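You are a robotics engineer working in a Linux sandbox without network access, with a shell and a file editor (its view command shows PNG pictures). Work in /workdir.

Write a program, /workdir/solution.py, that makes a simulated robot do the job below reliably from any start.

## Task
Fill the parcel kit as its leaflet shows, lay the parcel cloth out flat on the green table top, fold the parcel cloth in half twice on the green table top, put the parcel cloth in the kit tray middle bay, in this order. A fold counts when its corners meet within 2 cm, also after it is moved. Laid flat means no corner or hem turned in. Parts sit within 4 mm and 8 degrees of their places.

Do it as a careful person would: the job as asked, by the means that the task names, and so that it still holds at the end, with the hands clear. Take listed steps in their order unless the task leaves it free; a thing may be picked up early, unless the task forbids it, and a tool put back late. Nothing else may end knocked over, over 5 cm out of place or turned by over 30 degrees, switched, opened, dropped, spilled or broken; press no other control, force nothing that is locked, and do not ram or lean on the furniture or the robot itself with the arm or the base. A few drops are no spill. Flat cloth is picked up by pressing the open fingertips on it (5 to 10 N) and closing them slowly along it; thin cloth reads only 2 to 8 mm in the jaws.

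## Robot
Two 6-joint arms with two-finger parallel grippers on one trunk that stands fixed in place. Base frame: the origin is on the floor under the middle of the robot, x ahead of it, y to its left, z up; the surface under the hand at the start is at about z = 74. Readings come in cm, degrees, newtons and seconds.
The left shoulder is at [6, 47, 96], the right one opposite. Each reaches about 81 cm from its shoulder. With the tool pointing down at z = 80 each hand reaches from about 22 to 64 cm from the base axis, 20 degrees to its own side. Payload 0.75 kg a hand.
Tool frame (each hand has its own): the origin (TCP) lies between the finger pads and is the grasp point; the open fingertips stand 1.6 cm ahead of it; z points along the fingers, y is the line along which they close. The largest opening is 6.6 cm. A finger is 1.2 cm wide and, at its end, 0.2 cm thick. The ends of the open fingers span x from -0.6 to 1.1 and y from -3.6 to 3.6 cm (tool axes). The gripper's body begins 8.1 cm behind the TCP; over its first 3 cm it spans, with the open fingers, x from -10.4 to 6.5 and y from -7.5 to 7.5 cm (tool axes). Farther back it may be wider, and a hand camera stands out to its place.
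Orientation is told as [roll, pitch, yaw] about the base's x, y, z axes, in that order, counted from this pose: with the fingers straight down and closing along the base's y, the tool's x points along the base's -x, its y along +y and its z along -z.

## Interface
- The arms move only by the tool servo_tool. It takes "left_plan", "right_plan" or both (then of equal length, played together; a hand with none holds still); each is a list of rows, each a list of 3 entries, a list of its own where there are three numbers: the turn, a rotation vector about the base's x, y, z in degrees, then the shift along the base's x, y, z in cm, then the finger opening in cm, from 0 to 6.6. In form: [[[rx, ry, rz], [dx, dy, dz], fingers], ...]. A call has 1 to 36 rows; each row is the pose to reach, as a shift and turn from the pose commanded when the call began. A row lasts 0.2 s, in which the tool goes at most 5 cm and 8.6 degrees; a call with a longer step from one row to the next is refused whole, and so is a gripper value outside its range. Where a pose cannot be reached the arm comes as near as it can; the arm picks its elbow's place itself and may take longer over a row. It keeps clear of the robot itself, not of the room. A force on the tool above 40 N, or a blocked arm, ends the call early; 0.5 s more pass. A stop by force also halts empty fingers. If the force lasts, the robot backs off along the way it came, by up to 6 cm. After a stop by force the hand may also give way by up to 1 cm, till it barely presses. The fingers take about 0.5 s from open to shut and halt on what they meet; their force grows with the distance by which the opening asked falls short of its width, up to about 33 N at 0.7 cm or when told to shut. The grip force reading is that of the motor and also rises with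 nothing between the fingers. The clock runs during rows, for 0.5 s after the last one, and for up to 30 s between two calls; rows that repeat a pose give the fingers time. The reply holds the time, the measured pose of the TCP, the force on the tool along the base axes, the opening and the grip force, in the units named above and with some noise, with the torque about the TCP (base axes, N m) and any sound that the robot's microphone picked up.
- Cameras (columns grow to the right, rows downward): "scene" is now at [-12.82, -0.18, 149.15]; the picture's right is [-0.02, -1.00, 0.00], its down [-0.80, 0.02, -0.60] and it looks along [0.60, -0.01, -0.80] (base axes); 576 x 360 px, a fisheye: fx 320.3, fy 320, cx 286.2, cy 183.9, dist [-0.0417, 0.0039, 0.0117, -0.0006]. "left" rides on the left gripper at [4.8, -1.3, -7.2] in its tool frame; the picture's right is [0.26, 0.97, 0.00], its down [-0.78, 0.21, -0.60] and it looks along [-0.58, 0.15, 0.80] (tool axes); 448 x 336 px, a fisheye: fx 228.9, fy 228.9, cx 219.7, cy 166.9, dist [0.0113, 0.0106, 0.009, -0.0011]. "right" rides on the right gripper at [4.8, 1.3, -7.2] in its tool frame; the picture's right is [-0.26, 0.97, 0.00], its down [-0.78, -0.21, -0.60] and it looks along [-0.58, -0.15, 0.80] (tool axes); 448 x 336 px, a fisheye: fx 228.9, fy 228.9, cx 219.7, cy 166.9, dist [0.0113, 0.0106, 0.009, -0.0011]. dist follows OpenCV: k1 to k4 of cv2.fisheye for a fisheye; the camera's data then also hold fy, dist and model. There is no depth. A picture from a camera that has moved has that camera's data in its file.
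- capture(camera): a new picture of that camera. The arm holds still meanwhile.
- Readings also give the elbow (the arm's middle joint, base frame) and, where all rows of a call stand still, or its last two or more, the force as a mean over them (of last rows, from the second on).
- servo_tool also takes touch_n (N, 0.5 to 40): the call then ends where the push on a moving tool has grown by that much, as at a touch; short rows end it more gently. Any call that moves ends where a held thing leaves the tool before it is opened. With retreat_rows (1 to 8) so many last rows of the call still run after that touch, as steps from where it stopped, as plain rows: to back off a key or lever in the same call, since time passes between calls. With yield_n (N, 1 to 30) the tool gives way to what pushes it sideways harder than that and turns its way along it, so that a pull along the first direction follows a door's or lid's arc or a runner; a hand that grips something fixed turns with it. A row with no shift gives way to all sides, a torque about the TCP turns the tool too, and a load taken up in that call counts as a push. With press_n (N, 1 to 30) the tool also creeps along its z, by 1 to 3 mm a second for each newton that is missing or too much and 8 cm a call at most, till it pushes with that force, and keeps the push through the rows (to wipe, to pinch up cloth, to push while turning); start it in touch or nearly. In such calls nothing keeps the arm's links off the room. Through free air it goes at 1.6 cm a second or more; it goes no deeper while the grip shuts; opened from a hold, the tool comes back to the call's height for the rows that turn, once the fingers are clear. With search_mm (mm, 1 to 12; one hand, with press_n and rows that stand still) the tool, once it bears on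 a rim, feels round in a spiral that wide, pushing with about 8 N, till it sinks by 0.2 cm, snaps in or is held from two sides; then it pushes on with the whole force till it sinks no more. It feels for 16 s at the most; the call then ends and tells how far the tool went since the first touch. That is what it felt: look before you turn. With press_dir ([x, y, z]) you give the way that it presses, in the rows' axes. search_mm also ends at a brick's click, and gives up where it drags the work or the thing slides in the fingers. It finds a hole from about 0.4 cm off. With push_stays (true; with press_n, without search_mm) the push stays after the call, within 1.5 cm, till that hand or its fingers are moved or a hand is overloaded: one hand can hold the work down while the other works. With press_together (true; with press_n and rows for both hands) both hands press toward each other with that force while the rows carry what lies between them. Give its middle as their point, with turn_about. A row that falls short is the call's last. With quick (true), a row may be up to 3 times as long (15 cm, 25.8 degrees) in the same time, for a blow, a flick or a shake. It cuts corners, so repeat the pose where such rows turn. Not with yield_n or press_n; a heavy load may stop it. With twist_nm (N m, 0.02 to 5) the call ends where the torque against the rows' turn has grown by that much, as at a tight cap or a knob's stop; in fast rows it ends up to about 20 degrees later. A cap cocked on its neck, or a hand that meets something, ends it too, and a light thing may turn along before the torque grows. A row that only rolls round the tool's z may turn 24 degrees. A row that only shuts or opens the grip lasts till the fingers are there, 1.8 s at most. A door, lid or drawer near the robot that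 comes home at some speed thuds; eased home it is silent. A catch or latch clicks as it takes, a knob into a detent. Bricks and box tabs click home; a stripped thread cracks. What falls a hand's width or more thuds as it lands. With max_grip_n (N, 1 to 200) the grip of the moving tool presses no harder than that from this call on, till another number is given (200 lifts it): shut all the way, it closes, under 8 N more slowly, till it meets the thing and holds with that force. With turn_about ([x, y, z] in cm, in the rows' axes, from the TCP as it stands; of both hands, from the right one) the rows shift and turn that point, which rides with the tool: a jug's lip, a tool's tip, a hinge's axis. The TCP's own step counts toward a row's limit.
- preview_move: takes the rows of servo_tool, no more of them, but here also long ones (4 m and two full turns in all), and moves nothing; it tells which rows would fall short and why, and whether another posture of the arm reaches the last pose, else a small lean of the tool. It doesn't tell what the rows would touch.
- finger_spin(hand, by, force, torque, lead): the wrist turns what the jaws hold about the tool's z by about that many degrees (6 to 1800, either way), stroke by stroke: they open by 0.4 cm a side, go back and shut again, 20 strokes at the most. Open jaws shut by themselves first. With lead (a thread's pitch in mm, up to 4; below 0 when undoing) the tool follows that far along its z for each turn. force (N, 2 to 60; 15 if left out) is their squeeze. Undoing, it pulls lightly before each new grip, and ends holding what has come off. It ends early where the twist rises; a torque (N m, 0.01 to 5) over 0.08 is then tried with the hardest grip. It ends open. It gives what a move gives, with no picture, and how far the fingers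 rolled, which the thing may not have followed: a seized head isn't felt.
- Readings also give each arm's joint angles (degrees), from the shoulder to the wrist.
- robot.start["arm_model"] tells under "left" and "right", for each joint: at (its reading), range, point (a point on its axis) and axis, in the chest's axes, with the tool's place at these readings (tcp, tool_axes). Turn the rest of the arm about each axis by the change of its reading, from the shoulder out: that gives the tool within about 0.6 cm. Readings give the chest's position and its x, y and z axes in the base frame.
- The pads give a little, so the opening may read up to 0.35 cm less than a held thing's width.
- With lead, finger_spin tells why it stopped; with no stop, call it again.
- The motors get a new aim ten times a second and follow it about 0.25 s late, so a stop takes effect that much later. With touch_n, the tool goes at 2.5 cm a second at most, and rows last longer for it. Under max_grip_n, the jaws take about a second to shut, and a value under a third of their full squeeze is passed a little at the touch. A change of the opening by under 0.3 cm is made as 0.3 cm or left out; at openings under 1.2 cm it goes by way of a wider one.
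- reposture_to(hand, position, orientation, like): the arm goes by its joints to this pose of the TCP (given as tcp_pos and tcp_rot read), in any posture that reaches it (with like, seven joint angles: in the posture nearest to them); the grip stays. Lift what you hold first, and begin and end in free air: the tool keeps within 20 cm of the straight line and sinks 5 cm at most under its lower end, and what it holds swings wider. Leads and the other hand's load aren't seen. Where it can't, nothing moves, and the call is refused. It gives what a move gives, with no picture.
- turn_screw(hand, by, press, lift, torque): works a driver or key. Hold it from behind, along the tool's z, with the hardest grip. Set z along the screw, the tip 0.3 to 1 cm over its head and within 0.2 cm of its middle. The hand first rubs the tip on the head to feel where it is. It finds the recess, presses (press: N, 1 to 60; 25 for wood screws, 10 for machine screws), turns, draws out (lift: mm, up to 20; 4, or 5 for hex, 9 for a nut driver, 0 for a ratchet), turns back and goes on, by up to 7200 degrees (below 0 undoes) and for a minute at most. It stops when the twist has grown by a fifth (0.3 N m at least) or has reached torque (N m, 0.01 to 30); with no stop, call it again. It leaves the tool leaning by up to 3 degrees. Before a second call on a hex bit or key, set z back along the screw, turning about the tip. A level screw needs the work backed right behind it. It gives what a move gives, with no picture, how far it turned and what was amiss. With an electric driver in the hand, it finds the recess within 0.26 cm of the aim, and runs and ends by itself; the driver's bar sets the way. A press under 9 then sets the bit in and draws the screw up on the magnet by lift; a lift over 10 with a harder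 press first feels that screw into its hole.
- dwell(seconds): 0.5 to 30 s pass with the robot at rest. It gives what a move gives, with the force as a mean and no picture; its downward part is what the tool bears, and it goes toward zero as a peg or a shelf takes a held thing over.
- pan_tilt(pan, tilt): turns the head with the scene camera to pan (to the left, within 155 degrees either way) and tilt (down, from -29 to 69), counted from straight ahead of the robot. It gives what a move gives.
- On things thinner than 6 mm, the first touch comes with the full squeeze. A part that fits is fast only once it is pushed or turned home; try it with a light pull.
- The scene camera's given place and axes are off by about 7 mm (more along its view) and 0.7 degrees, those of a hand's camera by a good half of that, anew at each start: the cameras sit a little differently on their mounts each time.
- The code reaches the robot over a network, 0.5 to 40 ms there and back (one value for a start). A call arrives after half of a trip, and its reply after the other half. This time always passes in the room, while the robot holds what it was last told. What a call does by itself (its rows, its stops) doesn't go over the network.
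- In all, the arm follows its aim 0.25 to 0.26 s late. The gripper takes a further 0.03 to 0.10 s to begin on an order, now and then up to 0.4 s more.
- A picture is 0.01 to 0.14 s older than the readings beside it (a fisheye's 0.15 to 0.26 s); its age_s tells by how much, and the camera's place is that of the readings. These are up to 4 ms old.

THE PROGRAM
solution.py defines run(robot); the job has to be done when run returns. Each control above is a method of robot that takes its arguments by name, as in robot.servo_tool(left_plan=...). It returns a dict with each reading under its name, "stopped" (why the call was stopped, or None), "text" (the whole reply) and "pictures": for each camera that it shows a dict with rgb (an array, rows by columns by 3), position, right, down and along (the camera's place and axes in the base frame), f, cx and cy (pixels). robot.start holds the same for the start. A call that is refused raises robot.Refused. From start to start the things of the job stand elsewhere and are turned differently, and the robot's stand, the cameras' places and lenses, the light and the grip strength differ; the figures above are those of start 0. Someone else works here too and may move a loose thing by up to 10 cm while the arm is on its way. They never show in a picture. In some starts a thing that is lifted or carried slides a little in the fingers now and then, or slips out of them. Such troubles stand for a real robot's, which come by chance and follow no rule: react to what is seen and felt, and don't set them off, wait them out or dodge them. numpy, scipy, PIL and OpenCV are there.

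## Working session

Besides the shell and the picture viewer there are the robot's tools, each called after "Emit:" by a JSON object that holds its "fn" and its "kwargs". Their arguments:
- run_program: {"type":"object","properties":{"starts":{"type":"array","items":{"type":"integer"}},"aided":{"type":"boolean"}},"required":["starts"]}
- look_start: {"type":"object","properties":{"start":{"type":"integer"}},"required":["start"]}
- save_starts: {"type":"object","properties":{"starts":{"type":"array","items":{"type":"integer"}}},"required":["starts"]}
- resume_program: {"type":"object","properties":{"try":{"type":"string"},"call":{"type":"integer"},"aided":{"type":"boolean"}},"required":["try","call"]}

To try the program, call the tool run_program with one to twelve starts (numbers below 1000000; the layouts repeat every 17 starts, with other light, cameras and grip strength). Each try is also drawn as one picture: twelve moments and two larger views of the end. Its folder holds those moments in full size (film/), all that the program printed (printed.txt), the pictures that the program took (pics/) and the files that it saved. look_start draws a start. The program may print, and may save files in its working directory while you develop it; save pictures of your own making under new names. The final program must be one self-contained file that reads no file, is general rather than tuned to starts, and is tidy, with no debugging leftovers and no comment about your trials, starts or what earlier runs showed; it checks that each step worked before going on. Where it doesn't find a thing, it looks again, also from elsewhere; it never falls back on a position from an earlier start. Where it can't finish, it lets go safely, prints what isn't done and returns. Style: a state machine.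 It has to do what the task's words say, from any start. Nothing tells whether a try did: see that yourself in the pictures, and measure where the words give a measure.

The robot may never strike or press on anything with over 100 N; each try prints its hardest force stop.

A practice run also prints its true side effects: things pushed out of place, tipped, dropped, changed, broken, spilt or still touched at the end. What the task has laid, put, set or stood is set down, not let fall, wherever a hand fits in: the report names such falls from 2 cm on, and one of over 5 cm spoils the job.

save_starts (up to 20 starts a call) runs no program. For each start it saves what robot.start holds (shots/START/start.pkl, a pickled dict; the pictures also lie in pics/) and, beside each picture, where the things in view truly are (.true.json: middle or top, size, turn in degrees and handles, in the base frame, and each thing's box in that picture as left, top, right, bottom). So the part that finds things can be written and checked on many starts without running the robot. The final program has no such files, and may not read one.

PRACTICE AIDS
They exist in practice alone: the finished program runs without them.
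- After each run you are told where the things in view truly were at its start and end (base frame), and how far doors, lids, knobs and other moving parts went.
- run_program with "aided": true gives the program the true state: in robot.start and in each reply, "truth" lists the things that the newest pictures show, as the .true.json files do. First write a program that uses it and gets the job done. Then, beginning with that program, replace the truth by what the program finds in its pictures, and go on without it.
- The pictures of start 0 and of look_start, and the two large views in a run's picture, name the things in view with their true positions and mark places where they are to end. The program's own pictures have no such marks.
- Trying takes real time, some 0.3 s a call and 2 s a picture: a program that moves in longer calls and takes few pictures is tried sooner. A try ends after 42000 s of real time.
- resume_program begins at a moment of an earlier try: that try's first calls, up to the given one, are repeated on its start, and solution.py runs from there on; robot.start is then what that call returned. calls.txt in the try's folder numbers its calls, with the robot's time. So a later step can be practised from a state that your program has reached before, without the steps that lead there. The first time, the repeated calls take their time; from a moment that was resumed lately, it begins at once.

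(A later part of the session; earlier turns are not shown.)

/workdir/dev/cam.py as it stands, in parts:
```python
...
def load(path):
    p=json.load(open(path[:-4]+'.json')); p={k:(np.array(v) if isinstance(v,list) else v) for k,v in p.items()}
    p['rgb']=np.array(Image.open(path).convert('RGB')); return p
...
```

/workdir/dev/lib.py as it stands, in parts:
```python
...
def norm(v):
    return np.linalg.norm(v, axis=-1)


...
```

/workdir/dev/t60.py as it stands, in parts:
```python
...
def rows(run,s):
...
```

```bash
cd /workdir; cat dev/dbg.py; cat src/b_vision.py; ls runs/033_start206; grep -n "XP\|shape" runs/033_start206/log.txt | tail -22 | cut -c1-330
```

```text
import numpy as np, pickle, cv2, time, os
from PIL import Image
np.set_printoptions(suppress=True,linewidth=220,precision=2)
QUIET=[False]; ECHO=[False]; STATE={'t':0,'n':0}
def fmt(a):
    if isinstance(a,np.ndarray) and a.shape==(4,4):
        return 'P(%.2f %.2f %.2f|x %.1f|z %.3f %.3f %.3f)'%(*a[:3,3],np.degrees(np.arctan2(a[1,0],a[0,0])),*a[:3,2])
    if isinstance(a,(float,np.floating)): return '%.2f'%a
    if isinstance(a,(list,tuple)): return '('+' '.join(fmt(x) for x in a)+')'
    return str(a)
def log(*a):
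    s='[%d %.0f] '%(STATE['n'],STATE['t'])+' '.join(fmt(x) for x in a)
    if ECHO[0]: print(s)
    elif not QUIET[0]:
        with open('log.txt','a') as f: f.write(s+'\n')
def keep(name,obj):
    if ECHO[0] or QUIET[0]: return
    os.makedirs('keep',exist_ok=True)
    pickle.dump(obj,open('keep/%s.pkl'%name,'wb'))
def overlay(view,items=(),z=1):
    im=view.rgb.copy(); im[view.hidden>0]=im[view.hidden>0]//2+np.uint8([0,0,50])
    im=cv2.resize(im,None,fx=z,fy=z,interpolation=cv2.INTER_CUBIC)
    for k,it in enumerate(items):
        P=it[0].edges(it[1],view.eye)[0] if isinstance(it,tuple) else np.reshape(it,(-1,3))
        for u in (view.pixel(P)+.5)*z-.5: cv2.circle(im,(int(round(u[0])),int(round(u[1]))),1 if isinstance(it,tuple) else 2,[(0,255,255),(255,255,0),(255,0,255)][k%3],-1)
    return im
def snap(name,view,items=()):
    if ECHO[0] or QUIET[0]: return
    os.makedirs('dbg',exist_ok=True)
    im=view if isinstance(view,np.ndarray) else overlay(view,items,2)
    Image.fromarray(im).save('dbg/%04d_%s.jpg'%(STATE['n'],name.replace(' ','_')),quality=90)
def truth(thing):
    """the true entry nearest to a thing's supposed middle, as text"""
    try:
        T=thing.T;m=thing.middle if hasattr(thing.shape,'length') else T[:3,3]-T[:3,2]*thing.shape.half[2]
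        t=min((t for t in STATE['truth'] if t['name']==thing.shape.name),key=lambda t:np.linalg.norm(t['centre']-m))
        return 'mine-true %s true %s yaw %s tilt %s'%((m-t['centre']).round(2),t['centre'],t.get('yaw'),t.get('tilt'))
    except Exception as e: return ''
def _shared(G): return {k:v for k,v in G.items() if k in ('TRAY','BLACK','PINK','REEL','BOTTLE','CANDLE','WAX','SEAL','LEAFLET')}
def checkpoint(job,state,G):
    if ECHO[0] or QUIET[0]: return
    ids={id(v):k for k,v in _shared(G).items()};ids[id(job.rig.robot)]='robot'
    class P(pickle.Pickler):
        def persistent_id(s,o):
            if isinstance(o,type) and G.get(o.__name__) is o: return 'class '+o.__name__
            return ids.get(id(o))
        def reducer_override(s,o):
            if type(o).__name__=='View': return (object.__new__,(type(o),),dict(o.__dict__,maps=None))
            return NotImplemented
    os.makedirs('keep',exist_ok=True)
    P(open('keep/ck%04d.pkl'%STATE['n'],'wb'),2).dump((job,state,dict(STATE)))
def restore(path,robot,G):
    class U(pickle.Unpickler):
        def persistent_load(s,k): return robot if k=='robot' else G[k[6:]] if k.startswith('class ') else G[k]
    job,state,st=U(open(path,'rb')).load();STATE.update(st)
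    import glob; fs=glob.glob(os.path.dirname(path)+'/view*.pkl')
    if fs: BIAS[0]=pickle.load(open(sorted(fs)[-1],'rb'))['bias']
    return job,state
def resumed(robot,G):
    """(job,state) if this run is a resume; dev/resume.json maps 'time' of the moment to a checkpoint"""
    import glob,json
    if robot.start.get('time',0)<1: return None
    best=None
    for d in open('/workdir/dev/resume.txt').read().split():
        for l in open(f'/workdir/runs/{d}/log.txt'):
            if ' CHECKPOINT ' in l:
                w=l.split();k=w.index('CHECKPOINT');miss=abs(float(w[k+2])-robot.start['left_tcp_pos'][0])+abs(float(w[k+3])-robot.start['right_tcp_pos'][1])+abs(float(w[k+4])-robot.start['time'])/20
                if best is None or miss<=best[0]: best=(miss,f'/workdir/runs/{d}/keep/ck%04d.pkl'%int(w[k+1]))
    job,state=restore(best[1],robot,G);log('resumed',best)
    return job,state
def mark(job,state,G):
    log('STATE',state,'CHECKPOINT',STATE['n'],job.rig.left.fk(job.rig.left.q)[0,3],job.rig.right.fk(job.rig.right.q)[1,3],float(STATE['t']))
    checkpoint(job,state,G)
# ---- cloth
V={}; BIAS=[np.eye(4)]
def tc():
    return next((t for t in STATE.get('truth') or [] if t['name']=='parcel cloth'),None)
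def own():
    t=tc(); return None if not t or 'own_corners' not in t else np.array(t['own_corners'])@BIAS[0][:3,:3].T+BIAS[0][:3,3]
def view(c,v,name='v'):
    if ECHO[0] or QUIET[0]: return
    name+='-'+(v.arm.name if v.arm else 'scene'); snap(name,v.rgb)
    if V.get('keep'): keep('view%04d_%s'%(STATE['n'],name),dict(rgb=v.rgb,lens=v.lens,frame=v.frame,hidden=v.hidden,reference=v.reference,arm=v.arm and v.arm.name,truth=STATE.get('truth') or [],tcps=[b.tcp for b in c.rig.arms],bias=BIAS[0],tray=c.rig.things[0].T,leaflet=c.rig.things[3].T))
def status(name):
    C=own()
    if C is not None:
        D=np.linalg.norm(C[:,None]-C,axis=-1)
        log('TRUE',name,C.round(2).tolist(),'open',tc()['lies_open'],'top',tc()['top_z'],'d01 %.1f d32 %.1f d03 %.1f d12 %.1f max %.1f'%(D[0,1],D[3,2],D[0,3],D[1,2],D.max()))
def shots(c,name):
    if not V.get('shots'): return
    for a in [a for a in c.rig.arms if a.tcp[0,3]>18 and abs(a.tcp[1,3])<56][:2]+[None]*(name!='pinched'): view(c,c.rig.picture(a),name)
    status(name); log('widths',[a.width for a in c.rig.arms],[a.tcp[:3,3] for a in c.rig.arms])
def crease(c,across):
    C=own()
    if C is None: return ''
    out=[]
    for a,b in (c.rig.arms,c.rig.arms[::-1]):
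        p,q=[x.tcp[:3,:3]@(.25,0,1.6)+x.tcp[:3,3] for x in (a,b)]; d=(C-p)@across; near=np.linalg.norm(C-p,axis=1)<np.linalg.norm(C-q,axis=1)
        out.append(d[near].round(2).tolist())
    return 'true offsets %s'%out
def outline(c,vs):
    status('look')
    if ECHO[0] or QUIET[0]: return
    o=c.outline; m=o.middle; H=27; st=H/195; g=np.arange(H,-H,-st)[:390]; P=np.stack(np.meshgrid(g+m[0],g+m[1],[74.15],indexing='ij'),-1)[:,:,0]; acc=0;w=0
    for v in vs:
        k=v.sees(P)*(1/np.linalg.norm(P-v.eye,axis=-1))**8; u=v.pixel(P).astype(np.float32); acc=acc+k[...,None]*cv2.remap(v.rgb,u[...,0],u[...,1],cv2.INTER_LINEAR); w=w+k
    im=np.ascontiguousarray(np.uint8(acc/(w[...,None]+1e-40))); U=lambda p:(int(round((m[1]+H-p[1])/st)),int(round((m[0]+H-p[0])/st)))
    for p,s in zip(o.rim,o.sure): cv2.circle(im,U(p),0,(0,0,255) if s else (255,0,255))
    for k,p in enumerate(own() if own() is not None else []): cv2.circle(im,U(p),2,(255,0,0),-1); cv2.putText(im,str(k),U(p-(2,0,0)),0,.4,(255,0,0),1)
    for k in o.corners()[:6]:
        a=np.radians(k.inward); cv2.line(im,U(k.point),U(k.point+2.3*np.array([np.cos(a),np.sin(a),0])),(0,255,255),1); cv2.putText(im,'%d'%(100*k.score),U(k.point+(1,0,0)),0,.45,(255,255,0),1)
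    cv2.putText(im,'%.0f %.0f'%tuple(m[:2]),(300,385),0,.45,(255,255,255),1); snap('top',im)
def behind(corner,folds,share):
    """the true verdict, where there is one"""
    C=own()
    if C is None or not V.get('true behind'): return share
    near=C[np.argsort(np.linalg.norm(C[:,:2]-corner[:2],axis=1))[:2*folds]]
    low=near[:,2].min()<75.6; log('true behind',low,near[:,2]); return float(low)
def quick(c,name,arm=None,corner=None):
    "perhaps one hand picture, and the true tips"
    if not V.get('quick'): return
    if arm: view(c,c.rig.picture(arm),name)
    C=own(); nm=np.linalg.norm
    if C is None: return
    D=nm(C[:,None]-C,axis=-1); H=nm(C[:,None,:2]-C[:,:2],axis=-1); P=np.array([.25,0,1.6])
    near=[(a.name[0],k,t.round(1).tolist()) for a in c.rig.arms for k in range(4) for t in [a.tcp[:3,:3].T@(C[k]-a.tcp[:3,3])-P] if nm(t)<8 and a.width<3]
    log('XP',name,'spread %.1f (3d %.1f)'%(H.max(),D.max()),'rel',(C-np.r_[C[:,:2].mean(0),74]).round(1).tolist(),'mean',C.mean(0)[:2],*(['corner',corner[:2]] if corner is not None else []),*(['tool',near,[a.width for a in c.rig.arms]] if near else []))
    return H.max()
def scene(c,name):
    if V.get('quick'): view(c,c.rig.picture(),name); quick(c,name)
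def trace(rig,name):
    C=own() if V.get('trace') and name=='servo_tool' and not (ECHO[0] or QUIET[0]) else None
    if C is not None:
        import json
        with open('trace.txt','a') as f: f.write(json.dumps([STATE['n'],C.round(2).tolist(),[(a.tcp[:3,:3]@(.25,0,1.6)+a.tcp[:3,3]).round(2).tolist()+[a.width] for a in rig.arms],tc()['lies_open']])+'\n')
RR=np.array([(-14.6,20.6),(14.6,20.6),(14.6,-20.6),(-14.6,-20.6)])
def errors(C):
    "how far each true corner lies inward of the best rectangle: (across, along)"
    best=None; C=C[:,:2]; norm=lambda a:np.linalg.norm(a,axis=-1)
    for M in (RR,RR*(1,-1)):
        for drop in (None,0,1,2,3):
            k=[i for i in range(4) if i!=drop]; a=M[k]-M[k].mean(0); b=C[k]-C[k].mean(0)
            t=np.arctan2((a[:,0]*b[:,1]-a[:,1]*b[:,0]).sum(),(a*b).sum()); Q=np.array([[np.cos(t),-np.sin(t)],[np.sin(t),np.cos(t)]])
            d=((M-M[k].mean(0))@Q.T+C[k].mean(0)-C)@Q*np.sign(M); s=np.minimum(norm(d),1.2).sum()
            if best is None or s<best[0]: best=(s,d)
    return best[1]
def verdict(c,fault):
    C=own()
    if C is None or ECHO[0] or QUIET[0]: return fault
    if c.folds:
        log('XP verdict',c.folds,fault); quick(c,'looked')
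        return None if V.get('go on') else fault
    e=errors(C); worst=np.linalg.norm(e,axis=1).max()
    log('XP verdict',0,fault,'| worst %.1f'%worst,e.round(1).tolist(),'z',(C[:,2]-74).round(1).tolist(),'open',tc()['lies_open'],c.remedies)
    if not fault and worst>V.get('worst',1.5) and V.get('veto',0)>0: V['veto']-=1; return 'VETO'
    return fault
# ---------------------------------------------------------------- pictures

# Each material runs from a lit to a shaded end in (log R/G, log G/B, log G), all taken
# relative to the table top in the same picture; the last number is its spread in colour.
MATERIALS = {
    "table": ((0.00, 0.00, 0.15), (0.04, -0.01, -0.9), 0.050),
    "black": ((0.37, -0.21, -0.5), (0.35, -0.17, -1.9), 0.055),
    "robot": ((0.36, -0.13, -0.6), (0.33, -0.05, -2.2), 0.055),
    "pink": ((0.63, -0.26, 0.35), (0.72, -0.27, -0.6), 0.045),
    "cavity": ((0.75, -0.28, -0.6), (0.95, -0.28, -1.5), 0.060),
    "wood": ((0.61, 0.17, 0.25), (0.72, 0.30, -0.9), 0.045),
    "thread": ((0.50, 0.12, 0.45), (0.50, 0.15, -0.5), 0.045),
    "amber": ((0.62, 0.50, 0.25), (0.70, 1.15, -0.4), 0.085),
    "cap": ((-0.20, 0.16, 0.25), (-0.42, 0.30, -0.5), 0.070),
    "white": ((0.35, -0.14, 0.90), (0.35, -0.12, -0.2), 0.030),
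    "tinted": ((0.34, -0.05, 0.45), (0.28, 0.08, -0.35), 0.032),
    "cloth": ((0.41, -0.10, 0.70), (0.42, -0.05, -0.6), 0.030),
    "wax": ((0.85, -0.20, 0.05), (1.50, -0.03, -0.9), 0.085),
    "dark wax": ((1.08, -0.09, -1.1), (1.70, 0.05, -2.0), 0.110),
    "handle": ((0.62, -0.05, -0.5), (0.78, 0.12, -1.4), 0.075),
}
STAND = (np.array([-30.0, -59.0, 0.0]), np.array([17.9, 59.0, 83.7]))


class View:
    """A picture, the pose of its camera, and which pixels the robot itself hides."""

    def __init__(self, picture, frame, reference=None):
        self.lens = tuple(picture[k] for k in ("f", "fy", "cx", "cy", "dist"))
        self.frame = frame
        self.rgb = np.asarray(picture["rgb"], np.uint8)
        self.hidden = np.zeros(self.rgb.shape[:2], np.uint8)
        self.arm = self.q = None
        self.floor = 0.0
        logs = self.logs().reshape(-1, 3)[::5]
        green = logs[(logs[:, 0] < -0.14) & (logs[:, 1] > 0.05) & (logs[:, 2] > 3.8)]
        if len(green) < 0.02 * len(logs) and reference is not None:
            self.reference = reference
        else:
            green = green[norm(green[:, :2] - np.median(green[:, :2], 0)) < 0.08]
            self.reference = np.median(green, 0)
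        self.maps = None

    def logs(self):
        L = np.log(cv2.GaussianBlur(self.rgb.astype(np.float32), (0, 0), 0.7) + 4)
        return np.dstack([L[..., 0] - L[..., 1], L[..., 1] - L[..., 2], L[..., 1]])

    def share(self, *materials):
        """For each pixel, the chance that it shows one of these materials."""
        if self.maps is None:
            colour = self.logs() - self.reference.astype(np.float32)
            noise = 0.015 * np.exp(-np.minimum(colour[..., 2], 0))
            odds = {}
            for name, (lit, shaded, spread) in MATERIALS.items():
                scale = np.float32([1 / spread, 1 / spread, 1 / 0.16])
                way = np.float32(np.subtract(shaded, lit)) * scale
                miss = (colour - np.float32(lit)) * scale
                miss -= np.clip(miss @ way / (way @ way), 0, 1)[..., None] * way
                widen = 1 + (noise / spread) ** 2
                square = (miss[..., 0] ** 2 + miss[..., 1] ** 2) / widen + miss[..., 2] ** 2
                odds[name] = (1 + square / 6) ** -4.5
            total = sum(odds.values()) + 0.004
            self.maps = {name: np.uint8(255 * value / total) for name, value in odds.items()}
        return sum(self.maps[name].astype(np.float32) for name in materials) / 255

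    def covered(self):
        """For each pixel, how surely it shows something other than the green top; glare bleaches colours."""
        logs = self.logs()
        glare = np.clip((logs[..., 2] - 5.25) / 0.2, 0, 1)
        return np.clip((logs[..., 0] - np.float32(self.reference[0]) + 0.13 * glare - 0.15) / 0.2, 0, 1)

    @property
    def eye(self):
        return pos(self.frame)

    def pixel(self, points):
        local = (np.asarray(points) - self.eye) @ self.frame[:3, :3]
        f, fy, cx, cy, k = self.lens
        radius = norm(local[..., :2]) + 1e-9
        angle = np.minimum(np.arctan2(radius, local[..., 2]), 1.6)
        a2 = angle * angle
        bent = angle * (1 + a2 * (k[0] + a2 * (k[1] + a2 * (k[2] + a2 * k[3])))) / radius
        return np.stack([cx + f * bent * local[..., 0], cy + fy * bent * local[..., 1]], -1)

    def hide(self, points, grow=0):
        """Marks the convex body with these corners as hidden."""
        a, b = np.triu_indices(len(points), 1)
        share = np.linspace(0, 1, 5)[:, None, None]
        pixels = self.pixel((points[a] * share + points[b] * (1 - share)).reshape(-1, 3))
        hull = cv2.convexHull(np.int32(pixels.round()))
        cv2.fillConvexPoly(self.hidden, hull, 1)
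        if grow:
            cv2.polylines(self.hidden, [hull], True, 1, 2 * grow)

    def hide_fingers(self, T, opening):
        for finger in finger_points(opening, (TIP, -5, -7)):
            self.hide(apply(T, finger), 4)
        dark = cv2.morphologyEx(np.uint8(self.share("black", "robot") > 0.3), cv2.MORPH_OPEN, np.ones((3, 3)))
        self.hidden &= cv2.dilate(cv2.morphologyEx(dark, cv2.MORPH_CLOSE, np.ones((9, 9))), np.ones((7, 7)))

    def hide_balls(self, centres, radii):
        for (u, v), size in zip(self.pixel(centres), self.lens[0] * radii / norm(centres - self.eye)):
            cv2.circle(self.hidden, (int(u), int(v)), int(size) + 2, 1, -1)

    def sees(self, points):
        u = self.pixel(points)
        height, width = self.hidden.shape
        inside = (u > 2).all(-1) & (u < (width - 3, height - 3)).all(-1)
< truncated lines 265-527 >
...oints[..., :2]).max(-1) if self.sides == 4 else norm(points[..., :2])
        return box_distance(np.stack([radial, points[..., 2] - self.length / 2], -1), (self.radius, self.length / 2))

    def likeness(self, view):
        return view.share(*self.materials, *self.label) + 0.45 * view.share(*self.akin)

    def edges(self, T, eye):
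        """Points on the outline and on square ends as seen from eye, with the directions along and across them."""
        ray = unit(apply(T, self.length / 2 * Z) - eye)
        across = unit(np.cross(ray, X if abs(ray[0]) < 0.8 else Y))
        axes = np.array([across, np.cross(ray, across), ray]).T

        def flat(points):
            local = (points - eye) @ axes
            return local[:, :2] / np.maximum(local[:, 2:], 0.5)

        corners = [apply(T, hull) for hull in self.hulls]
        corners = [c[cv2.convexHull(np.float32(1000 * flat(c)), returnPoints=False).ravel()] for c in corners]
        points, along, outward = [], [], []
        for own in corners:
            sides = np.roll(own, -1, 0) - own
            counts = np.maximum(norm(np.cross(sides, unit(own - eye))) / 0.22, 1).astype(int)
            index = np.repeat(np.arange(len(own)), counts)
            share = (np.arange(len(index)) - (np.cumsum(counts) - counts)[index] + 0.5) / counts[index]
            p = own[index] + share[:, None] * sides[index]
            n = unit(np.cross(sides[index], p - eye))
            n *= np.sign(((p - own.mean(0)) * n).sum(1))[:, None]
            free = np.ones(len(p), bool)
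            for other in corners:
                if other is not own:
                    polygon = flat(other)
                    side = np.roll(polygon, -1, 0) - polygon
                    offset = flat(p + 0.1 * n)[:, None] - polygon
                    cross = side[:, 0] * offset[..., 1] - side[:, 1] * offset[..., 0]
                    free &= (cross > 0).any(1) & (cross < 0).any(1)
            points.append(p[free])
            along.append(unit(sides[index])[free])
            outward.append(n[free])
        for end, side in itertools.product((0, 1), (X, Y, -X, -Y) * (self.sides == 4)):
            middle = apply(T, self.radius * side + end * self.length * Z)
            normal, line = T[:3, :3] @ side, T[:3, :3] @ np.cross(Z, side)
            if min(unit(eye - middle) @ normal, unit(eye - middle) @ T[:3, 2] * (2 * end - 1)) > 0.2:
                points.append(middle + np.linspace(-0.8, 0.8, 7)[:, None] * self.radius * line)
                along.append([line] * 7)
                outward.append([normal] * 7)
        return np.vstack(points), np.vstack(along), np.vstack(outward)

    def respond(self, view, T, profile, width):
        """How much each place along each profile looks like this part's outline."""
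        own = self.likeness(view)
        inside = (profile(-3, own) + profile(-5, own) + profile(-7, own)) / 3
        outside = (profile(3, own) + profile(5, own) + profile(7, own)) / 3
        near, far = profile(-1) + profile(-2), profile(1) + profile(2)
        step = norm(near - far) / ((near + far).mean(-1) / 2 + 30)
        return np.sqrt(np.clip(inside + 0.05, 0, 0.7) * (1 - 0.8 * outside) * step / 0.03)

    def score(self, view, feet, axes):
        """For many placements: colour evidence for the part (about -1 to 1), and how much of it is in view."""
        rays = unit(feet + axes * self.length / 2 - view.eye)
        side = unit(np.cross(axes, rays) + 1e-4 * X)
        up = np.cross(rays, side)
        slant = np.abs((axes * rays).sum(-1))[:, None]
        rim = np.maximum(0.35, 2.2 * norm(feet - view.eye)[:, None] / view.lens[0])
        inner, outer, bare = [], [], []
        for (materials, levels), z in itertools.product(self.pieces, np.linspace(0.04, 0.96, 9) * self.length):
            if levels[0][0] <= z < levels[-1][0]:
                r = np.interp(z, *np.array(levels).T)
                middle = feet + z * axes
                inner += [(materials, middle + s * r * side) for s in (-0.55, 0, 0.55)]
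                outer += [middle + s * (self.radius + rim) * side for s in (-1, 1)]
                bare += [not 0.1 < z / self.length < 0.65] * 3
        for z, s in ((0, -1), (self.length, 1)):
            outer += [feet + z * axes + s * (self.radius * slant + rim) * up + k * self.radius * side
                      for k in (-0.6, -0.2, 0.2, 0.6)]
        points, outer = np.array([p for _, p in inner]), np.array(outer)
        pixels, seen, seen_outside = view.pixel(points), view.sees(points), view.sees(outer)
        own = view.share(*self.materials) if self.label else self.likeness(view)
        inside = sample(own, pixels)
        for materials, _ in self.pieces if len(self.pieces) > 1 else ():
            rows = [m == materials for m, _ in inner]
            inside[rows] = (inside[rows] + sample(view.share(*materials), pixels[rows])) / 2
        if self.label:
            ends = (inside * seen)[bare].sum(0) / np.maximum(seen[bare].sum(0), 1)
            inside += np.outer(np.logical_not(bare), ends ** 1.5) * sample(view.share(*self.label, *self.akin), pixels)
        outside = (sample(own, view.pixel(outer)) * seen_outside).sum(0) / np.maximum(seen_outside.sum(0), 1)
        return ((inside * seen).sum(0) / np.maximum(seen.sum(0), 1) - outside,
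                np.minimum(seen.mean(0), seen_outside.mean(0)) ** 2)

    def lying(self, xy, yaw):
        R = turn(2, yaw) @ turn(1, 90)
        return pose(on_table(xy, self.profile[0, 1]) - self.length / 2 * R[..., 2], R)

    def rate(self, views, poses):
        values, weights = np.array([self.score(view, pos(poses), poses[:, :3, 2]) for view in views]).swapaxes(0, 1)
        return (values * weights).sum(0) / (weights.sum(0) + 0.15)

    def search(self, views, spots, lying, count=4):
        """The likeliest (score, pose) on the table at these spots, standing or lying."""
        height = self.radius if lying else 0.55 * self.length
        middles = on_table(spots, height)
        materials = self.materials + (self.label + self.akin if self.label else ())
        votes = [(sample(view.share(*materials), view.pixel(middles)) - 0.3) * view.sees(middles) for view in views]
        spots = spots[np.sum(votes, 0) > 0]
        if lying and len(spots) > 700:
            rough = [apply(T, self.length / 2 * Z)[:2] for _, T in self.search(views, spots[::1 + len(spots) // 700], True, 8)]
            spots = spots[norm(spots[:, None] - np.reshape(rough, (-1, 2))).min(1, initial=9) < 1.3]
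        if not len(spots):
            return []
        if lying:
            yaws = np.arange(0, 180 if self.reversible else 360, 10)
            poses = self.lying(np.repeat(spots, len(yaws), 0), np.tile(yaws, len(spots)))
        else:
            poses = pose(on_table(spots))
        scores = self.rate(views, poses)
        middles = pos(poses) + self.length / 2 * poses[:, :3, 2]
        best = []
        while len(best) < count and scores.max() > 0.15:
            k = scores.argmax()
            best.append((scores[k], poses[k]))
            scores[norm(middles - middles[k]) < (1.8 if lying else 2.5)] = 0
        return best


class Fit:
    """A shape's pose, refined on its edges in some views.

    slack is the doubt about the first pose: degrees about, then cm along, the axes of frame.
    """

    def __init__(self, views, shape, T, slack, reaches=(5, 3, 2), frame=None, trust=4.0):
        frame = pose(pos(T)) if frame is None else frame
        basis = np.kron(np.eye(2), frame[:3, :3])
        basis[3:, :3] = np.radians(np.cross(frame[:3, :3].T, pos(T) - pos(frame))).T
        basis *= slack
        x = np.zeros(6)
        self.T = T
        for reach in reaches:
            found = [self.measure(view, shape, reach) for view in views]
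            rows, misses, strong = (np.concatenate(column) for column in zip(*found))
            J, misses = rows[strong] @ basis, misses[strong]
            step = np.zeros(6)
            for scale in np.geomspace(reach, max(0.35, reach / 6), 5):
                weights = trust / (1 + ((misses - J @ step) / scale) ** 2) / max(1, scale) ** 2
                step = np.linalg.solve(J.T * weights @ J + np.eye(6), J.T @ (weights * misses) - x)
            x += step
            twist = basis @ x
            self.T = pose(pos(T) + twist[3:], rot(twist[:3]) @ T[:3, :3])
        good = np.abs(misses - J @ step) < 0.9
        self.count = int(good.sum())
        self.quality = self.count / (len(strong) + 10)
        self.information = rows[strong][good].T @ rows[strong][good]

    def measure(self, view, shape, reach):
        """For each edge point in view: its motion across the edge for a twist, its miss, and if it was found."""
        points, along, outward = shape.edges(self.T, view.eye)
        u = view.pixel(points)
        slopes = np.stack([(view.pixel(points + 0.01 * axis) - u) / 0.01 for axis in (X, Y, Z)], -1)
        tangent = unit(np.einsum("nij,nj->ni", slopes, along))
        normal = tangent[:, ::-1] * (1, -1)
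        width = np.einsum("ni,nij,nj->n", normal, slopes, outward)
        normal *= np.sign(width)[:, None]
        steps = np.arange(-2 * reach - 10, 2 * reach + 11)
        zoom = np.maximum(1, view.lens[0] / norm(points - view.eye) / 15)
        normal, tangent = normal * zoom[:, None], tangent * zoom[:, None]
        grid = u[:, None] + 0.5 * steps[:, None] * normal[:, None]
        columns, lines, cache = np.arange(10, len(steps) - 10), np.arange(len(u))[:, None], {}

        def profile(shift, image=None):
            """Values along each normal, moved outward by shift half pixels."""
            key = image is None
            if key not in cache:
                source = view.rgb.astype(np.float32) if key else image
                cache[key] = sum(sample(source, grid + s * tangent[:, None]) for s in (-1, 0, 1)) / 3
            return cache[key][lines, columns + np.reshape(shift, (-1, 1))]

        response = shape.respond(view, self.T, profile, np.abs(width) / zoom)
        best = np.clip((response * np.exp(-0.1 * (steps[columns] / reach) ** 2)).argmax(1), 1, len(columns) - 2)
        a, b, c = (response[lines[:, 0], best + k] for k in (-1, 0, 1))
        misses = 0.5 * (steps[columns][best] + np.clip(0.5 * (a - c) / np.minimum(a - 2 * b + c, -1e-6), -1, 1))
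        across = np.einsum("ni,nij->nj", normal, slopes) / zoom[:, None] ** 2
        rows = np.hstack([np.radians(np.cross(points - pos(self.T), across)), across])
        seen = view.sees(points)
        return rows[seen], misses[seen], ((b > 1) & (b >= a) & (b >= c))[seen]


TRAY = Tray()
BLACK = Block("black foam block", ("black", "robot"),
              [(-9.0, 1.82, False), (-3.0, 1.72, False), (3.0, 1.72, False), (9.0, 1.82, False)])
PINK = Block("pink foam block", ("pink",),
             [(-9.3, 1.12, False), (-4.65, 0.92, True), (0, 1.32, False), (4.65, 0.92, True), (9.3, 1.12, False)])
REEL = Part("thread reel", [(("thread",), [(0, 1.68), (6.2, 1.68)])], 5.5, reversible=True, akin=("wood",))
BOTTLE = Part("gum bottle", [(("amber",), [(0, 1.6), (5.4, 1.6), (6.3, 1.05)]),
                             (("cap",), [(6.3, 1.05), (7.9, 1.05)])], 5.2, akin=("white", "tinted"), label=("cloth",))
CANDLE = Part("candle", [(("white", "tinted"), [(0, 1.0), (8.0, 1.0)])], 6.7, akin=("cloth",))
WAX = Part("wax stick", [(("wax", "dark wax"), [(0, 0.8), (9.0, 0.8)])], 7.5, sides=4, reversible=True,
           akin=("handle",))
SEAL = Part("parcel seal", [(("amber",), [(0, 1.22), (0.45, 1.22), (1.0, 0.55)]), (("amber",), [(1.0, 0.5), (1.7, 0.5)]),
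                            (("handle",), [(1.7, 0.6), (5.0, 1.25), (7.6, 1.15), (8.4, 0.45)])], 6.6)
LEAFLET = Leaflet()


calls.txt
dbg
film
film.png
keep
log.txt
pics
printed.txt
solution.py
trace.txt
377:[353 691] shape [29.97 38.58 24.49 38.88] area 0.69 depths -0.10 6.63 chamfers [1.14 0.7  5.87 3.83] sure 1.00
392:[367 719] shape [29.27 39.44 27.82 40.07] area 0.84 depths -0.65 4.11 chamfers [0.54 0.76 5.   0.31] sure 1.00
393:[367 719] XP verdict 0 a side is 2.1 cm off its length | worst 9.9 ((-0.80 0.90) (9.30 3.40) (-0.40 -1.10) (0.40 1.90)) z (0.10 0.10 0.10 0.20) open 0.83 (draw out pull)
394:[367 719] shape [29.27 39.44 27.82 40.07] area 0.84 depths -0.65 4.11 chamfers [0.54 0.76 5.   0.31] sure 1.00
409:[381 747] shape [29.26 41.25 28.94 41.09] area 1.00 depths -0.52 0.63 chamfers [0.17 0.11 0.19 0.02] sure 1.00
410:[381 747] XP verdict 0 None | worst 0.9 ((0.30 0.80) (-0.30 -0.30) (0.10 0.20) (-0.30 -0.40)) z (0.10 0.10 0.10 0.30) open 0.97 (draw out pull pull)
423:[395 772] shape [30.04 41.29 29.27 41.24] area 1.01 depths -0.28 0.80 chamfers [0.31 0.26 0.18 0.17] sure 0.99
424:[395 772] XP verdict 0 None | worst 0.7 ((0.00 -0.10) (0.10 0.10) (-0.50 -0.40) (0.10 0.00)) z (0.10 0.10 0.10 0.30) open 0.99 (draw out pull pull)
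433:[404 794] XP f-taken spread 49.2 (3d 49.2) rel ((-12.00 21.40 0.10) (13.60 20.20 0.10) (12.20 -21.40 0.10) (-13.80 -20.20 0.30)) mean [34.52  9.63]
434:[406 799] XP f-hanging spread 41.8 (3d 41.8) rel ((-0.30 20.90 4.40) (1.10 20.70 4.40) (-0.20 -20.90 4.00) (-0.70 -20.70 3.90)) mean [20.43 13.74]
435:[407 802] XP f-grazed spread 41.7 (3d 41.7) rel ((-0.20 20.90 0.10) (0.70 20.70 0.10) (0.10 -20.80 0.10) (-0.70 -20.70 0.10)) mean [25.63 13.82]
436:[408 805] XP f-landed spread 41.9 (3d 41.9) rel ((-0.20 20.90 0.20) (0.30 20.80 0.10) (0.30 -20.90 0.10) (-0.30 -20.80 0.50)) mean [29.38 13.78]
437:[410 810] XP f-released spread 41.8 (3d 41.8) rel ((-0.20 20.90 0.20) (0.30 20.70 0.10) (0.30 -20.90 0.10) (-0.30 -20.80 0.50)) mean [29.28 13.8 ]
441:[414 814] shape [15.36 41.64 14.8  41.94] area 1.03 depths -0.14 0.41 chamfers [0.63 0.44 0.19 0.62] sure 1.00
442:[414 814] XP verdict 1 None
443:[414 814] XP looked spread 41.8 (3d 41.8) rel ((-0.20 20.90 0.20) (0.30 20.70 0.10) (0.30 -20.90 0.10) (-0.30 -20.80 0.50)) mean [29.28 13.8 ]
451:[419 825] XP before spread 41.8 (3d 41.8) rel ((-0.20 20.90 0.20) (0.30 20.70 0.10) (0.30 -20.90 0.10) (-0.30 -20.80 0.50)) mean [29.28 13.8 ]
458:[429 841] XP taken spread 37.6 (3d 37.7) rel ((-0.30 18.60 0.20) (0.30 18.60 0.10) (0.20 -18.30 1.90) (-0.10 -19.00 2.30)) mean [29.49 14.71] tool ((l 2 (2.00 -0.20 -0.80)) (l 3 (2.10 -0.80 -1.50))) (0.49 1.01)
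460:[431 845] XP drawn spread 23.6 (3d 33.0) rel ((-1.80 11.70 0.20) (-1.20 11.70 0.10) (1.60 -11.70 22.30) (1.30 -11.60 23.30)) mean [28.63 -5.35] corner [26.74  6.6 ] tool ((l 2 (2.00 -0.10 -0.60)) (l 3 (2.10 -0.60 -1.50))) (0.45 1.01)
463:[433 848] XP aim spread 6.0 (3d 8.4) rel ((-0.60 2.90 0.20) (-0.00 2.90 0.10) (0.50 -2.70 5.20) (0.10 -3.10 6.00)) mean [27.37  2.91] corner [26.77  6.18] tool ((l 2 (2.10 -0.20 -0.60)) (l 3 (2.10 -0.70 -1.40))) (0.45 1.01)
464:[437 856] XP folded spread 2.5 (3d 2.7) rel ((-0.80 -0.60 0.30) (-0.20 -0.50 0.10) (0.50 -0.40 1.80) (0.60 1.50 1.30)) mean [27.25  6.61]
473:[449 888] XP wiped spread 2.7 (3d 2.9) rel ((-0.70 -0.90 0.30) (-0.10 -0.80 0.10) (0.30 0.10 1.40) (0.50 1.60 1.20)) mean [26.88  6.75]
```

```bash
cd /workdir/dev; cat > t95.py <<'EOF'
# corner stack in the true tray frame through the tow
import sys,glob,json,pickle,re,numpy as np
from t60 import rows
np.set_printoptions(suppress=True,linewidth=250,precision=1,floatmode='fixed',sign=' ')
for d in sorted(glob.glob('/workdir/runs/03[0-3]_start*')+glob.glob('/workdir/runs/029_start*')):
    run,s=d.split('/')[-1].split('_start')
    try: R=rows(run,s)
    except Exception: continue
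    G={r[0]:r for r in R}
    if 's-opened' not in G: continue
    fs=sorted(glob.glob(d+'/keep/view*s-landed*.pkl'))
    v=pickle.load(open(fs[-1],'rb')); t=next(t for t in v['truth'] if t['name']=='kit tray')
    B=v['bias']; c=B[:3,:3]@t['centre']+B[:3,3]; a=np.radians(t['yaw'])+np.arctan2(B[1,0],B[0,0]); ax=np.array([np.cos(a),np.sin(a)])
    T=v['tray']; o=T[:2,0]*np.sign(T[0,0])
    k=[i for i,r in enumerate(R) if r[0]=='s-taken'][-1]
    print(run,s,R[k-1][2],'tray miss',(T[:2,3]-c[:2])@o, (c[:2]).round(1))
    for n in ('s-before','s-taken','s-landed','s-opened','b-jogged'):
        if n not in G: continue
        C=G[n][2][[1,0,3,2]]; D=np.linalg.norm(C[:,None]-C,axis=-1).max(); H=np.linalg.norm(C[:,None,:2]-C[:,:2],axis=-1).max()
        print('    %-9s'%n,'x',(C[:,:2]-c[:2])@o,'y',(C[:,:2]-c[:2])@(-o[1],o[0]),'z',C[:,2],'%.1f/%.1f'%(H,D))
EOF
python3 t95.py
```

```text
029 123 0 ((right 5.00 0.90)) tray miss 0.10819875140664334 [ 39.0 -53.0]
    s-before  x [ 36.8  36.6  39.3  37.7] y [ 7.9  8.2  7.3  7.5] z [ 0.1  0.2  0.8  0.3] 2.8/2.9
    s-taken   x [ 37.2  37.0  39.7  38.1] y [ 7.7  8.0  7.2  7.5] z [ 0.1  0.2  0.8  0.3] 2.9/3.0
    s-landed  x [ 11.4  11.3  12.4  10.4] y [ 7.4  7.6  6.9  7.4] z [ 0.5  0.6  2.4  0.9] 2.1/2.5
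    s-opened  x [ 11.4  11.3  12.4  10.5] y [ 7.3  7.5  7.0  7.3] z [ 0.5  0.6  2.4  0.9] 1.9/2.4
    b-jogged  x [ 12.5  12.4  12.4  12.2] y [ 7.9  8.5  8.4  8.5] z [ 0.6  0.8  2.6  1.9] 0.7/2.1
029 124 0 ((right 5.00 0.76)) tray miss -0.03273915173187763 [ 33.8 -47.9]
    s-before  x [ 35.7  35.9  37.3  36.3] y [ 13.4  14.4  14.3  13.0] z [ 0.1  0.3  1.3  1.7] 1.9/2.2
    s-taken   x [ 36.2  36.4  37.8  36.4] y [ 12.8  13.8  13.7  12.6] z [ 0.1  0.3  1.3  1.8] 1.8/2.2
    s-landed  x [ 11.8  12.4  12.4  10.1] y [ 9.1  9.2  8.8  8.5] z [ 1.3  1.7  2.9  3.4] 2.4/3.0
    s-opened  x [ 11.8  12.4  12.4  10.1] y [ 9.1  9.2  8.8  8.5] z [ 1.2  1.7  2.9  3.4] 2.4/3.0
    b-jogged  x [ 13.1  13.1  13.1  12.0] y [ 10.6  10.6  10.3  10.5] z [ 0.5  0.7  3.0  4.1] 1.1/3.8
029 125 0 ((right 5.00 0.36)) tray miss 0.33617754640085673 [ 38.5 -42.8]
    s-before  x [ 37.2  37.2  38.4  37.2] y [ 7.8  8.5  7.9  7.1] z [ 0.3  0.5  1.3  1.4] 1.4/1.7
    s-taken   x [ 36.1  36.2  37.4  35.8] y [ 9.2  9.9  9.5  8.7] z [ 0.2  0.5  1.3  1.5] 1.8/1.8
    s-landed  x [ 8.0  7.7  8.7  7.2] y [ 8.9  9.3  9.0  8.7] z [ 0.8  0.9  1.8  1.9] 1.5/1.5
    s-opened  x [ 8.1  7.8  8.8  7.2] y [ 8.9  9.3  9.0  8.7] z [ 0.8  0.8  1.8  1.9] 1.6/1.6
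    b-jogged  x [ 11.3  10.9  12.4  10.7] y [ 9.3  9.3  9.3  9.3] z [ 0.6  0.9  1.7  1.7] 1.7/1.7
029 126 0 ((right 5.00 0.76)) tray miss 0.4585827753024318 [ 33.0 -38.2]
    s-before  x [ 34.9  34.6  39.8  38.5] y [ 8.1  9.2  6.9  6.6] z [ 0.1  0.5  1.2  1.5] 5.7/5.7
    s-taken   x [ 35.4  35.2  40.3  38.8] y [ 7.8  8.9  6.3  6.2] z [ 0.1  0.5  1.2  1.4] 5.7/5.8
    s-landed  x [  9.9  10.0  11.9  11.1] y [ 6.9  7.6  5.2  6.7] z [ 0.5  0.9  3.0  2.1] 3.1/3.7
    s-opened  x [  9.8   9.9  12.0  11.0] y [ 6.9  7.6  5.2  6.8] z [ 0.5  0.9  3.0  2.1] 3.2/3.8
    b-jogged  x [ 10.6  10.7  11.8  12.4] y [ 8.6  9.1  7.0  8.3] z [ 0.5  1.1  3.3  2.0] 2.3/3.4
029 127 0 ((right 5.00 0.76)) tray miss 0.28292984529267173 [ 37.8 -43.3]
    s-before  x [ 37.1  37.5  38.6  37.2] y [ 7.8  8.4  8.4  8.1] z [ 0.1  0.4  1.1  1.7] 1.6/1.9
    s-taken   x [ 37.9  38.2  39.3  36.9] y [ 8.0  8.6  8.6  9.2] z [ 0.1  0.4  1.1  1.7] 2.5/2.5
    s-landed  x [ 12.3  12.5  12.5   9.1] y [ 5.2  5.6  5.4  8.1] z [ 0.7  1.0  2.2  1.1] 4.3/4.5
    s-opened  x [ 12.2  12.4  12.4   9.3] y [ 5.2  5.6  5.4  8.1] z [ 0.7  1.0  2.2  1.1] 4.2/4.3
    b-jogged  x [ 12.0  12.5  12.5  11.0] y [ 5.9  6.2  6.2  9.4] z [ 0.6  0.5  3.7  3.7] 3.6/4.8
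029 129 0 ((right 5.00 0.99)) tray miss 0.8354127248662865 [ 32.8 -37.8]
    s-before  x [ 38.3  38.1  38.4  37.6] y [ 8.2  8.8  9.1  8.6] z [ 0.1  0.3  1.0  1.5] 0.9/1.6
    s-taken   x [ 38.2  38.2  38.4  37.3] y [ 8.5  9.2  9.4  9.0] z [ 0.1  0.4  1.1  1.5] 1.2/1.7
    s-landed  x [ 11.5  11.5  11.4   9.9] y [ 6.9  7.3  7.5  7.8] z [ 0.5  0.9  1.5  1.7] 1.9/2.3
    s-opened  x [ 11.5  11.5  11.4   9.9] y [ 6.9  7.4  7.5  7.8] z [ 0.5  0.9  1.5  1.7] 1.9/2.3
    b-jogged  x [ 12.6  12.6  11.8  11.3] y [ 8.1  8.8  8.7  9.1] z [ 0.5  1.0  4.1  3.4] 1.6/3.7
029 132 0 ((right 5.00 0.40)) tray miss 0.023055734720190187 [ 34.6 -47.6]
    s-before  x [ 37.0  36.1  37.8  36.3] y [ 7.8  8.7  8.2  8.4] z [ 0.1  0.2  0.7  0.8] 1.8/1.8
    s-taken   x [ 37.5  36.6  38.0  36.2] y [ 6.8  7.9  7.3  7.9] z [ 0.1  0.3  0.7  0.9] 1.9/1.9
    s-landed  x [ 11.6  10.0  10.3   8.4] y [ 5.5  6.6  6.5  7.1] z [ 0.5  0.9  1.3  1.1] 3.5/3.6
    s-opened  x [ 11.7  10.1  10.5   8.6] y [ 5.5  6.7  6.5  7.2] z [ 0.5  0.8  1.3  1.0] 3.5/3.5
    b-jogged  x [ 12.4  12.0  12.4  10.8] y [ 7.0  9.1  8.9  9.3] z [ 0.5  0.9  1.4  1.3] 2.8/2.9
029 133 0 ((right 5.00 0.80)) tray miss 0.1218244419248891 [ 38.2 -43.4]
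    s-before  x [ 36.9  36.8  38.2  37.3] y [ 7.9  8.6  8.2  7.7] z [ 0.1  0.3  1.0  1.6] 1.5/1.7
    s-taken   x [ 37.9  37.7  39.2  37.2] y [ 8.3  8.9  8.5  8.6] z [ 0.1  0.3  1.0  1.6] 2.0/2.1
    s-landed  x [ 11.8  11.8  12.3  10.2] y [ 7.5  7.9  7.4  7.7] z [ 0.5  0.7  1.5  2.2] 2.1/2.3
    s-opened  x [ 11.8  11.8  12.3  10.2] y [ 7.5  7.9  7.4  7.7] z [ 0.5  0.7  1.5  2.2] 2.1/2.3
    b-jogged  x [ 12.6  12.5  12.6  12.4] y [ 8.9  9.2  9.0  9.2] z [ 0.5  0.8  2.4  2.4] 0.4/1.9
031 136 0 ((right 5.00 0.39)) tray miss 0.39014065450336466 [ 33.2 -33.1]
    s-before  x [ 36.9  37.0  37.5  36.6] y [ 8.0  8.8  8.7  8.2] z [ 0.1  0.2  1.0  1.5] 1.0/1.5
    s-taken   x [ 36.2  36.3  36.7  35.6] y [ 8.0  8.9  8.7  8.4] z [ 0.1  0.3  1.1  1.5] 1.1/1.6
    s-landed  x [ 10.1  10.1  10.1   8.9] y [ 7.2  7.8  7.6  7.7] z [ 0.5  0.7  1.5  1.8] 1.3/1.8
    s-opened  x [ 10.1  10.1  10.1   8.9] y [ 7.2  7.8  7.6  7.7] z [ 0.5  0.7  1.5  1.8] 1.3/1.8
    b-jogged  x [ 12.6  12.6  12.9  11.6] y [ 7.4  8.1  7.3  8.0] z [ 0.5  0.7  3.5  3.2] 1.5/3.0
031 137 0 ((right 5.00 0.28)) tray miss 0.29198716077717857 [ 39.8 -42.7]
    s-before  x [ 37.3  36.8  39.2  37.6] y [ 7.8  8.5  7.3  7.4] z [ 0.2  0.3  1.1  0.9] 2.6/2.8
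    s-taken   x [ 37.3  36.7  39.2  37.3] y [ 7.7  8.4  7.2  7.5] z [ 0.2  0.3  1.1  0.9] 2.8/2.9
    s-landed  x [ 10.2   8.9  11.5   8.6] y [ 6.6  7.2  6.0  6.9] z [ 0.8  0.7  1.5  1.1] 3.0/3.1
    s-opened  x [ 10.2   9.0  11.5   8.8] y [ 6.6  7.2  6.0  6.9] z [ 0.8  0.8  1.5  1.1] 2.8/2.9
    b-jogged  x [ 12.4  11.9  12.5  11.9] y [ 6.6  7.2  5.7  6.9] z [ 0.8  0.9  2.3  2.0] 1.6/2.1
031 138 0 ((right 5.00 0.73)) tray miss 0.39620268695541605 [ 34.7 -37.6]
    s-before  x [ 37.2  36.8  39.1  38.0] y [ 7.4  8.2  7.3  7.5] z [ 0.1  0.1  1.3  1.1] 2.5/2.7
    s-taken   x [ 38.0  37.6  39.9  38.8] y [ 7.0  7.8  6.7  7.1] z [ 0.1  0.1  1.3  1.1] 2.5/2.8
    s-landed  x [ 10.4  10.1  12.3  10.3] y [ 7.2  7.7  6.9  7.7] z [ 0.5  0.6  1.7  1.9] 2.3/2.6
    s-opened  x [ 10.5  10.2  12.5  10.5] y [ 7.2  7.7  6.9  7.7] z [ 0.5  0.6  1.7  1.9] 2.4/2.6
    b-jogged  x [ 12.3  12.4  12.5  12.4] y [ 7.4  7.9  7.4  7.4] z [ 0.5  0.9  1.9  4.6] 0.5/4.1
031 139 0 ((right 5.00 0.30)) tray miss 0.1416637839259819 [ 33.4 -48.1]
    s-before  x [ 37.3  37.0  39.2  37.7] y [ 7.7  8.3  7.0  7.1] z [ 0.1  0.3  0.9  0.7] 2.6/2.6
    s-taken   x [ 37.4  37.0  39.4  37.7] y [ 7.8  8.4  7.3  7.4] z [ 0.1  0.3  0.8  0.8] 2.6/2.7
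    s-landed  x [  9.7   8.8  11.4   9.3] y [ 7.5  7.9  7.1  7.6] z [ 0.5  0.7  1.3  1.0] 2.8/2.8
    s-opened  x [  9.7   8.8  11.4   9.3] y [ 7.4  8.0  7.1  7.6] z [ 0.5  0.7  1.2  1.0] 2.8/2.8
    b-jogged  x [ 12.5  11.9  12.5  12.3] y [ 7.4  8.0  6.6  7.2] z [ 0.5  0.6  2.3  2.7] 1.5/2.3
031 141 0 ((right 5.00 0.34)) tray miss 0.33699396251444313 [ 33.8 -48.0]
    s-before  x [ 36.7  36.2  38.5  36.3] y [ 7.3  8.5  7.6  7.7] z [ 0.1  0.1  1.2  1.0] 2.5/2.7
    s-taken   x [ 37.0  36.5  38.7  36.5] y [ 7.2  8.4  7.5  7.6] z [ 0.1  0.1  1.3  1.0] 2.4/2.7
    s-landed  x [ 10.0   8.7  11.1   8.1] y [ 5.3  6.9  6.1  7.4] z [ 0.5  0.5  1.3  1.0] 3.3/3.3
    s-opened  x [ 10.0   8.7  11.1   8.1] y [ 5.3  6.9  6.1  7.4] z [ 0.5  0.5  1.3  1.0] 3.3/3.3
    b-jogged  x [ 12.6  12.0  12.6  12.0] y [ 5.3  6.9  5.8  7.3] z [ 0.5  0.5  2.6  1.9] 2.1/2.5
031 146 0 ((right 5.00 0.28)) tray miss 0.2443050120377836 [ 33.5 -37.9]
    s-before  x [ 36.8  35.9  39.3  37.3] y [ 7.5  8.2  7.1  7.2] z [ 0.2  0.2  0.7  1.5] 3.6/3.6
    s-taken   x [ 38.0  37.2  40.3  37.4] y [ 7.5  8.1  7.3  7.8] z [ 0.2  0.3  0.7  1.6] 3.2/3.2
    s-landed  x [ 10.2   8.7  11.7   7.8] y [ 7.7  8.5  7.7  9.4] z [ 0.5  0.7  1.5  2.5] 4.3/4.4
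    s-opened  x [ 10.2   8.7  11.7   7.8] y [ 7.7  8.5  7.7  9.4] z [ 0.5  0.7  1.5  2.5] 4.3/4.4
    b-jogged  x [ 12.6  11.8  12.5  11.1] y [ 7.5  8.3  7.3  9.3] z [ 0.6  0.7  2.3  2.4] 2.4/3.0
031 147 0 ((right 5.00 0.35)) tray miss 0.28165413454894167 [ 32.8 -43.0]
    s-before  x [ 37.6  36.8  39.5  37.7] y [ 7.4  8.7  7.8  8.1] z [ 0.1  0.3  0.8  1.0] 2.8/2.9
    s-taken   x [ 37.1  36.4  39.1  37.4] y [ 7.6  8.9  8.0  8.4] z [ 0.1  0.3  0.8  1.0] 2.8/2.9
    s-landed  x [  9.3   8.1  11.1   8.3] y [ 8.2  9.4  8.7  9.2] z [ 0.5  0.7  1.5  2.4] 3.1/3.2
    s-opened  x [  9.3   8.1  11.1   8.3] y [ 8.2  9.4  8.7  9.2] z [ 0.5  0.7  1.5  2.4] 3.1/3.2
    b-jogged  x [ 12.4  11.3  12.6  11.8] y [ 8.4  9.5  8.4  9.4] z [ 0.7  0.5  2.4  2.1] 1.7/2.6
031 165 0 ((right 5.00 0.38)) tray miss 0.32155608569000893 [ 38.6 -43.3]
    s-before  x [ 37.6  37.9  38.4  37.6] y [ 8.3  8.9  8.2  7.9] z [ 0.1  0.2  1.2  1.4] 1.0/1.6
    s-taken   x [ 36.8  37.1  37.5  36.7] y [ 8.6  9.1  8.5  8.2] z [ 0.1  0.2  1.2  1.4] 1.0/1.6
    s-landed  x [ 9.9  9.1  9.7  8.7] y [ 8.5  9.0  8.4  8.0] z [ 0.7  0.6  1.7  1.9] 1.3/1.7
    s-opened  x [ 9.9  9.2  9.7  8.8] y [ 8.5  9.0  8.4  8.0] z [ 0.7  0.6  1.7  2.0] 1.2/1.8
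    b-jogged  x [ 12.4  12.2  12.5  12.2] y [ 8.6  9.1  8.4  8.2] z [ 0.6  0.7  1.9  1.9] 0.9/1.5
032 179 0 ((right 5.00 0.36)) tray miss 0.20468193479795918 [ 38.6 -42.7]
    s-before  x [ 36.0  37.3  38.8  37.8] y [ 6.6  8.8  8.1  7.7] z [ 0.3  0.5  0.9  1.5] 3.1/3.1
    s-taken   x [ 35.9  37.1  38.6  37.5] y [ 6.9  9.2  8.4  8.1] z [ 0.3  0.5  0.8  1.5] 3.1/3.2
    s-landed  x [ 7.1  8.0  9.8  9.1] y [ 6.1  8.3  7.8  7.5] z [ 0.7  0.8  0.9  1.8] 3.2/3.2
    s-opened  x [ 7.1  8.0  9.8  9.1] y [ 6.1  8.3  7.8  7.5] z [ 0.7  0.8  0.9  1.8] 3.2/3.2
    b-jogged  x [  9.6  10.6  12.4  11.6] y [ 6.0  8.2  7.6  7.4] z [ 0.7  0.8  1.0  1.8] 3.2/3.2
032 182 0 ((right 5.00 0.40)) tray miss 0.456321944612537 [ 38.3 -43.4]
    s-before  x [ 37.1  37.1  38.3  36.8] y [ 9.0  9.2  8.4  8.2] z [ 0.1  0.7  0.8  1.6] 1.5/1.7
    s-taken   x [ 36.7  36.6  37.8  36.4] y [ 9.4  9.6  8.9  8.6] z [ 0.1  0.6  0.8  1.6] 1.4/1.7
    s-landed  x [ 9.5  8.1  9.6  8.3] y [ 8.4  9.3  8.6  8.5] z [ 0.5  1.0  1.3  2.0] 1.7/1.9
    s-opened  x [ 9.5  8.1  9.7  8.4] y [ 8.4  9.3  8.6  8.5] z [ 0.5  1.0  1.3  2.0] 1.7/1.9
    b-jogged  x [ 12.2  10.8  12.4  11.1] y [ 8.0  9.1  8.2  8.3] z [ 0.5  1.0  1.2  2.0] 1.8/1.9
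032 199 0 ((right 5.00 0.30)) tray miss 0.2795901387323802 [ 38.7 -43.2]
    s-before  x [ 37.4  37.6  38.4  37.5] y [ 8.2  9.0  9.0  8.5] z [ 0.1  0.3  1.1  1.5] 1.3/1.6
    s-taken   x [ 38.4  38.7  39.3  37.3] y [ 8.3  9.0  8.9  8.9] z [ 0.1  0.3  1.1  1.6] 2.0/2.1
    s-landed  x [ 11.2  11.2  11.3   8.5] y [ 5.8  6.4  6.2  7.5] z [ 0.6  0.8  1.7  1.9] 3.1/3.4
    s-opened  x [ 11.2  11.2  11.3   8.5] y [ 5.8  6.4  6.2  7.5] z [ 0.6  0.8  1.7  1.9] 3.1/3.4
    b-jogged  x [ 12.5  12.5  12.5  11.0] y [ 6.0  6.6  5.8  7.6] z [ 0.5  0.7  4.0  2.4] 2.4/3.5
```

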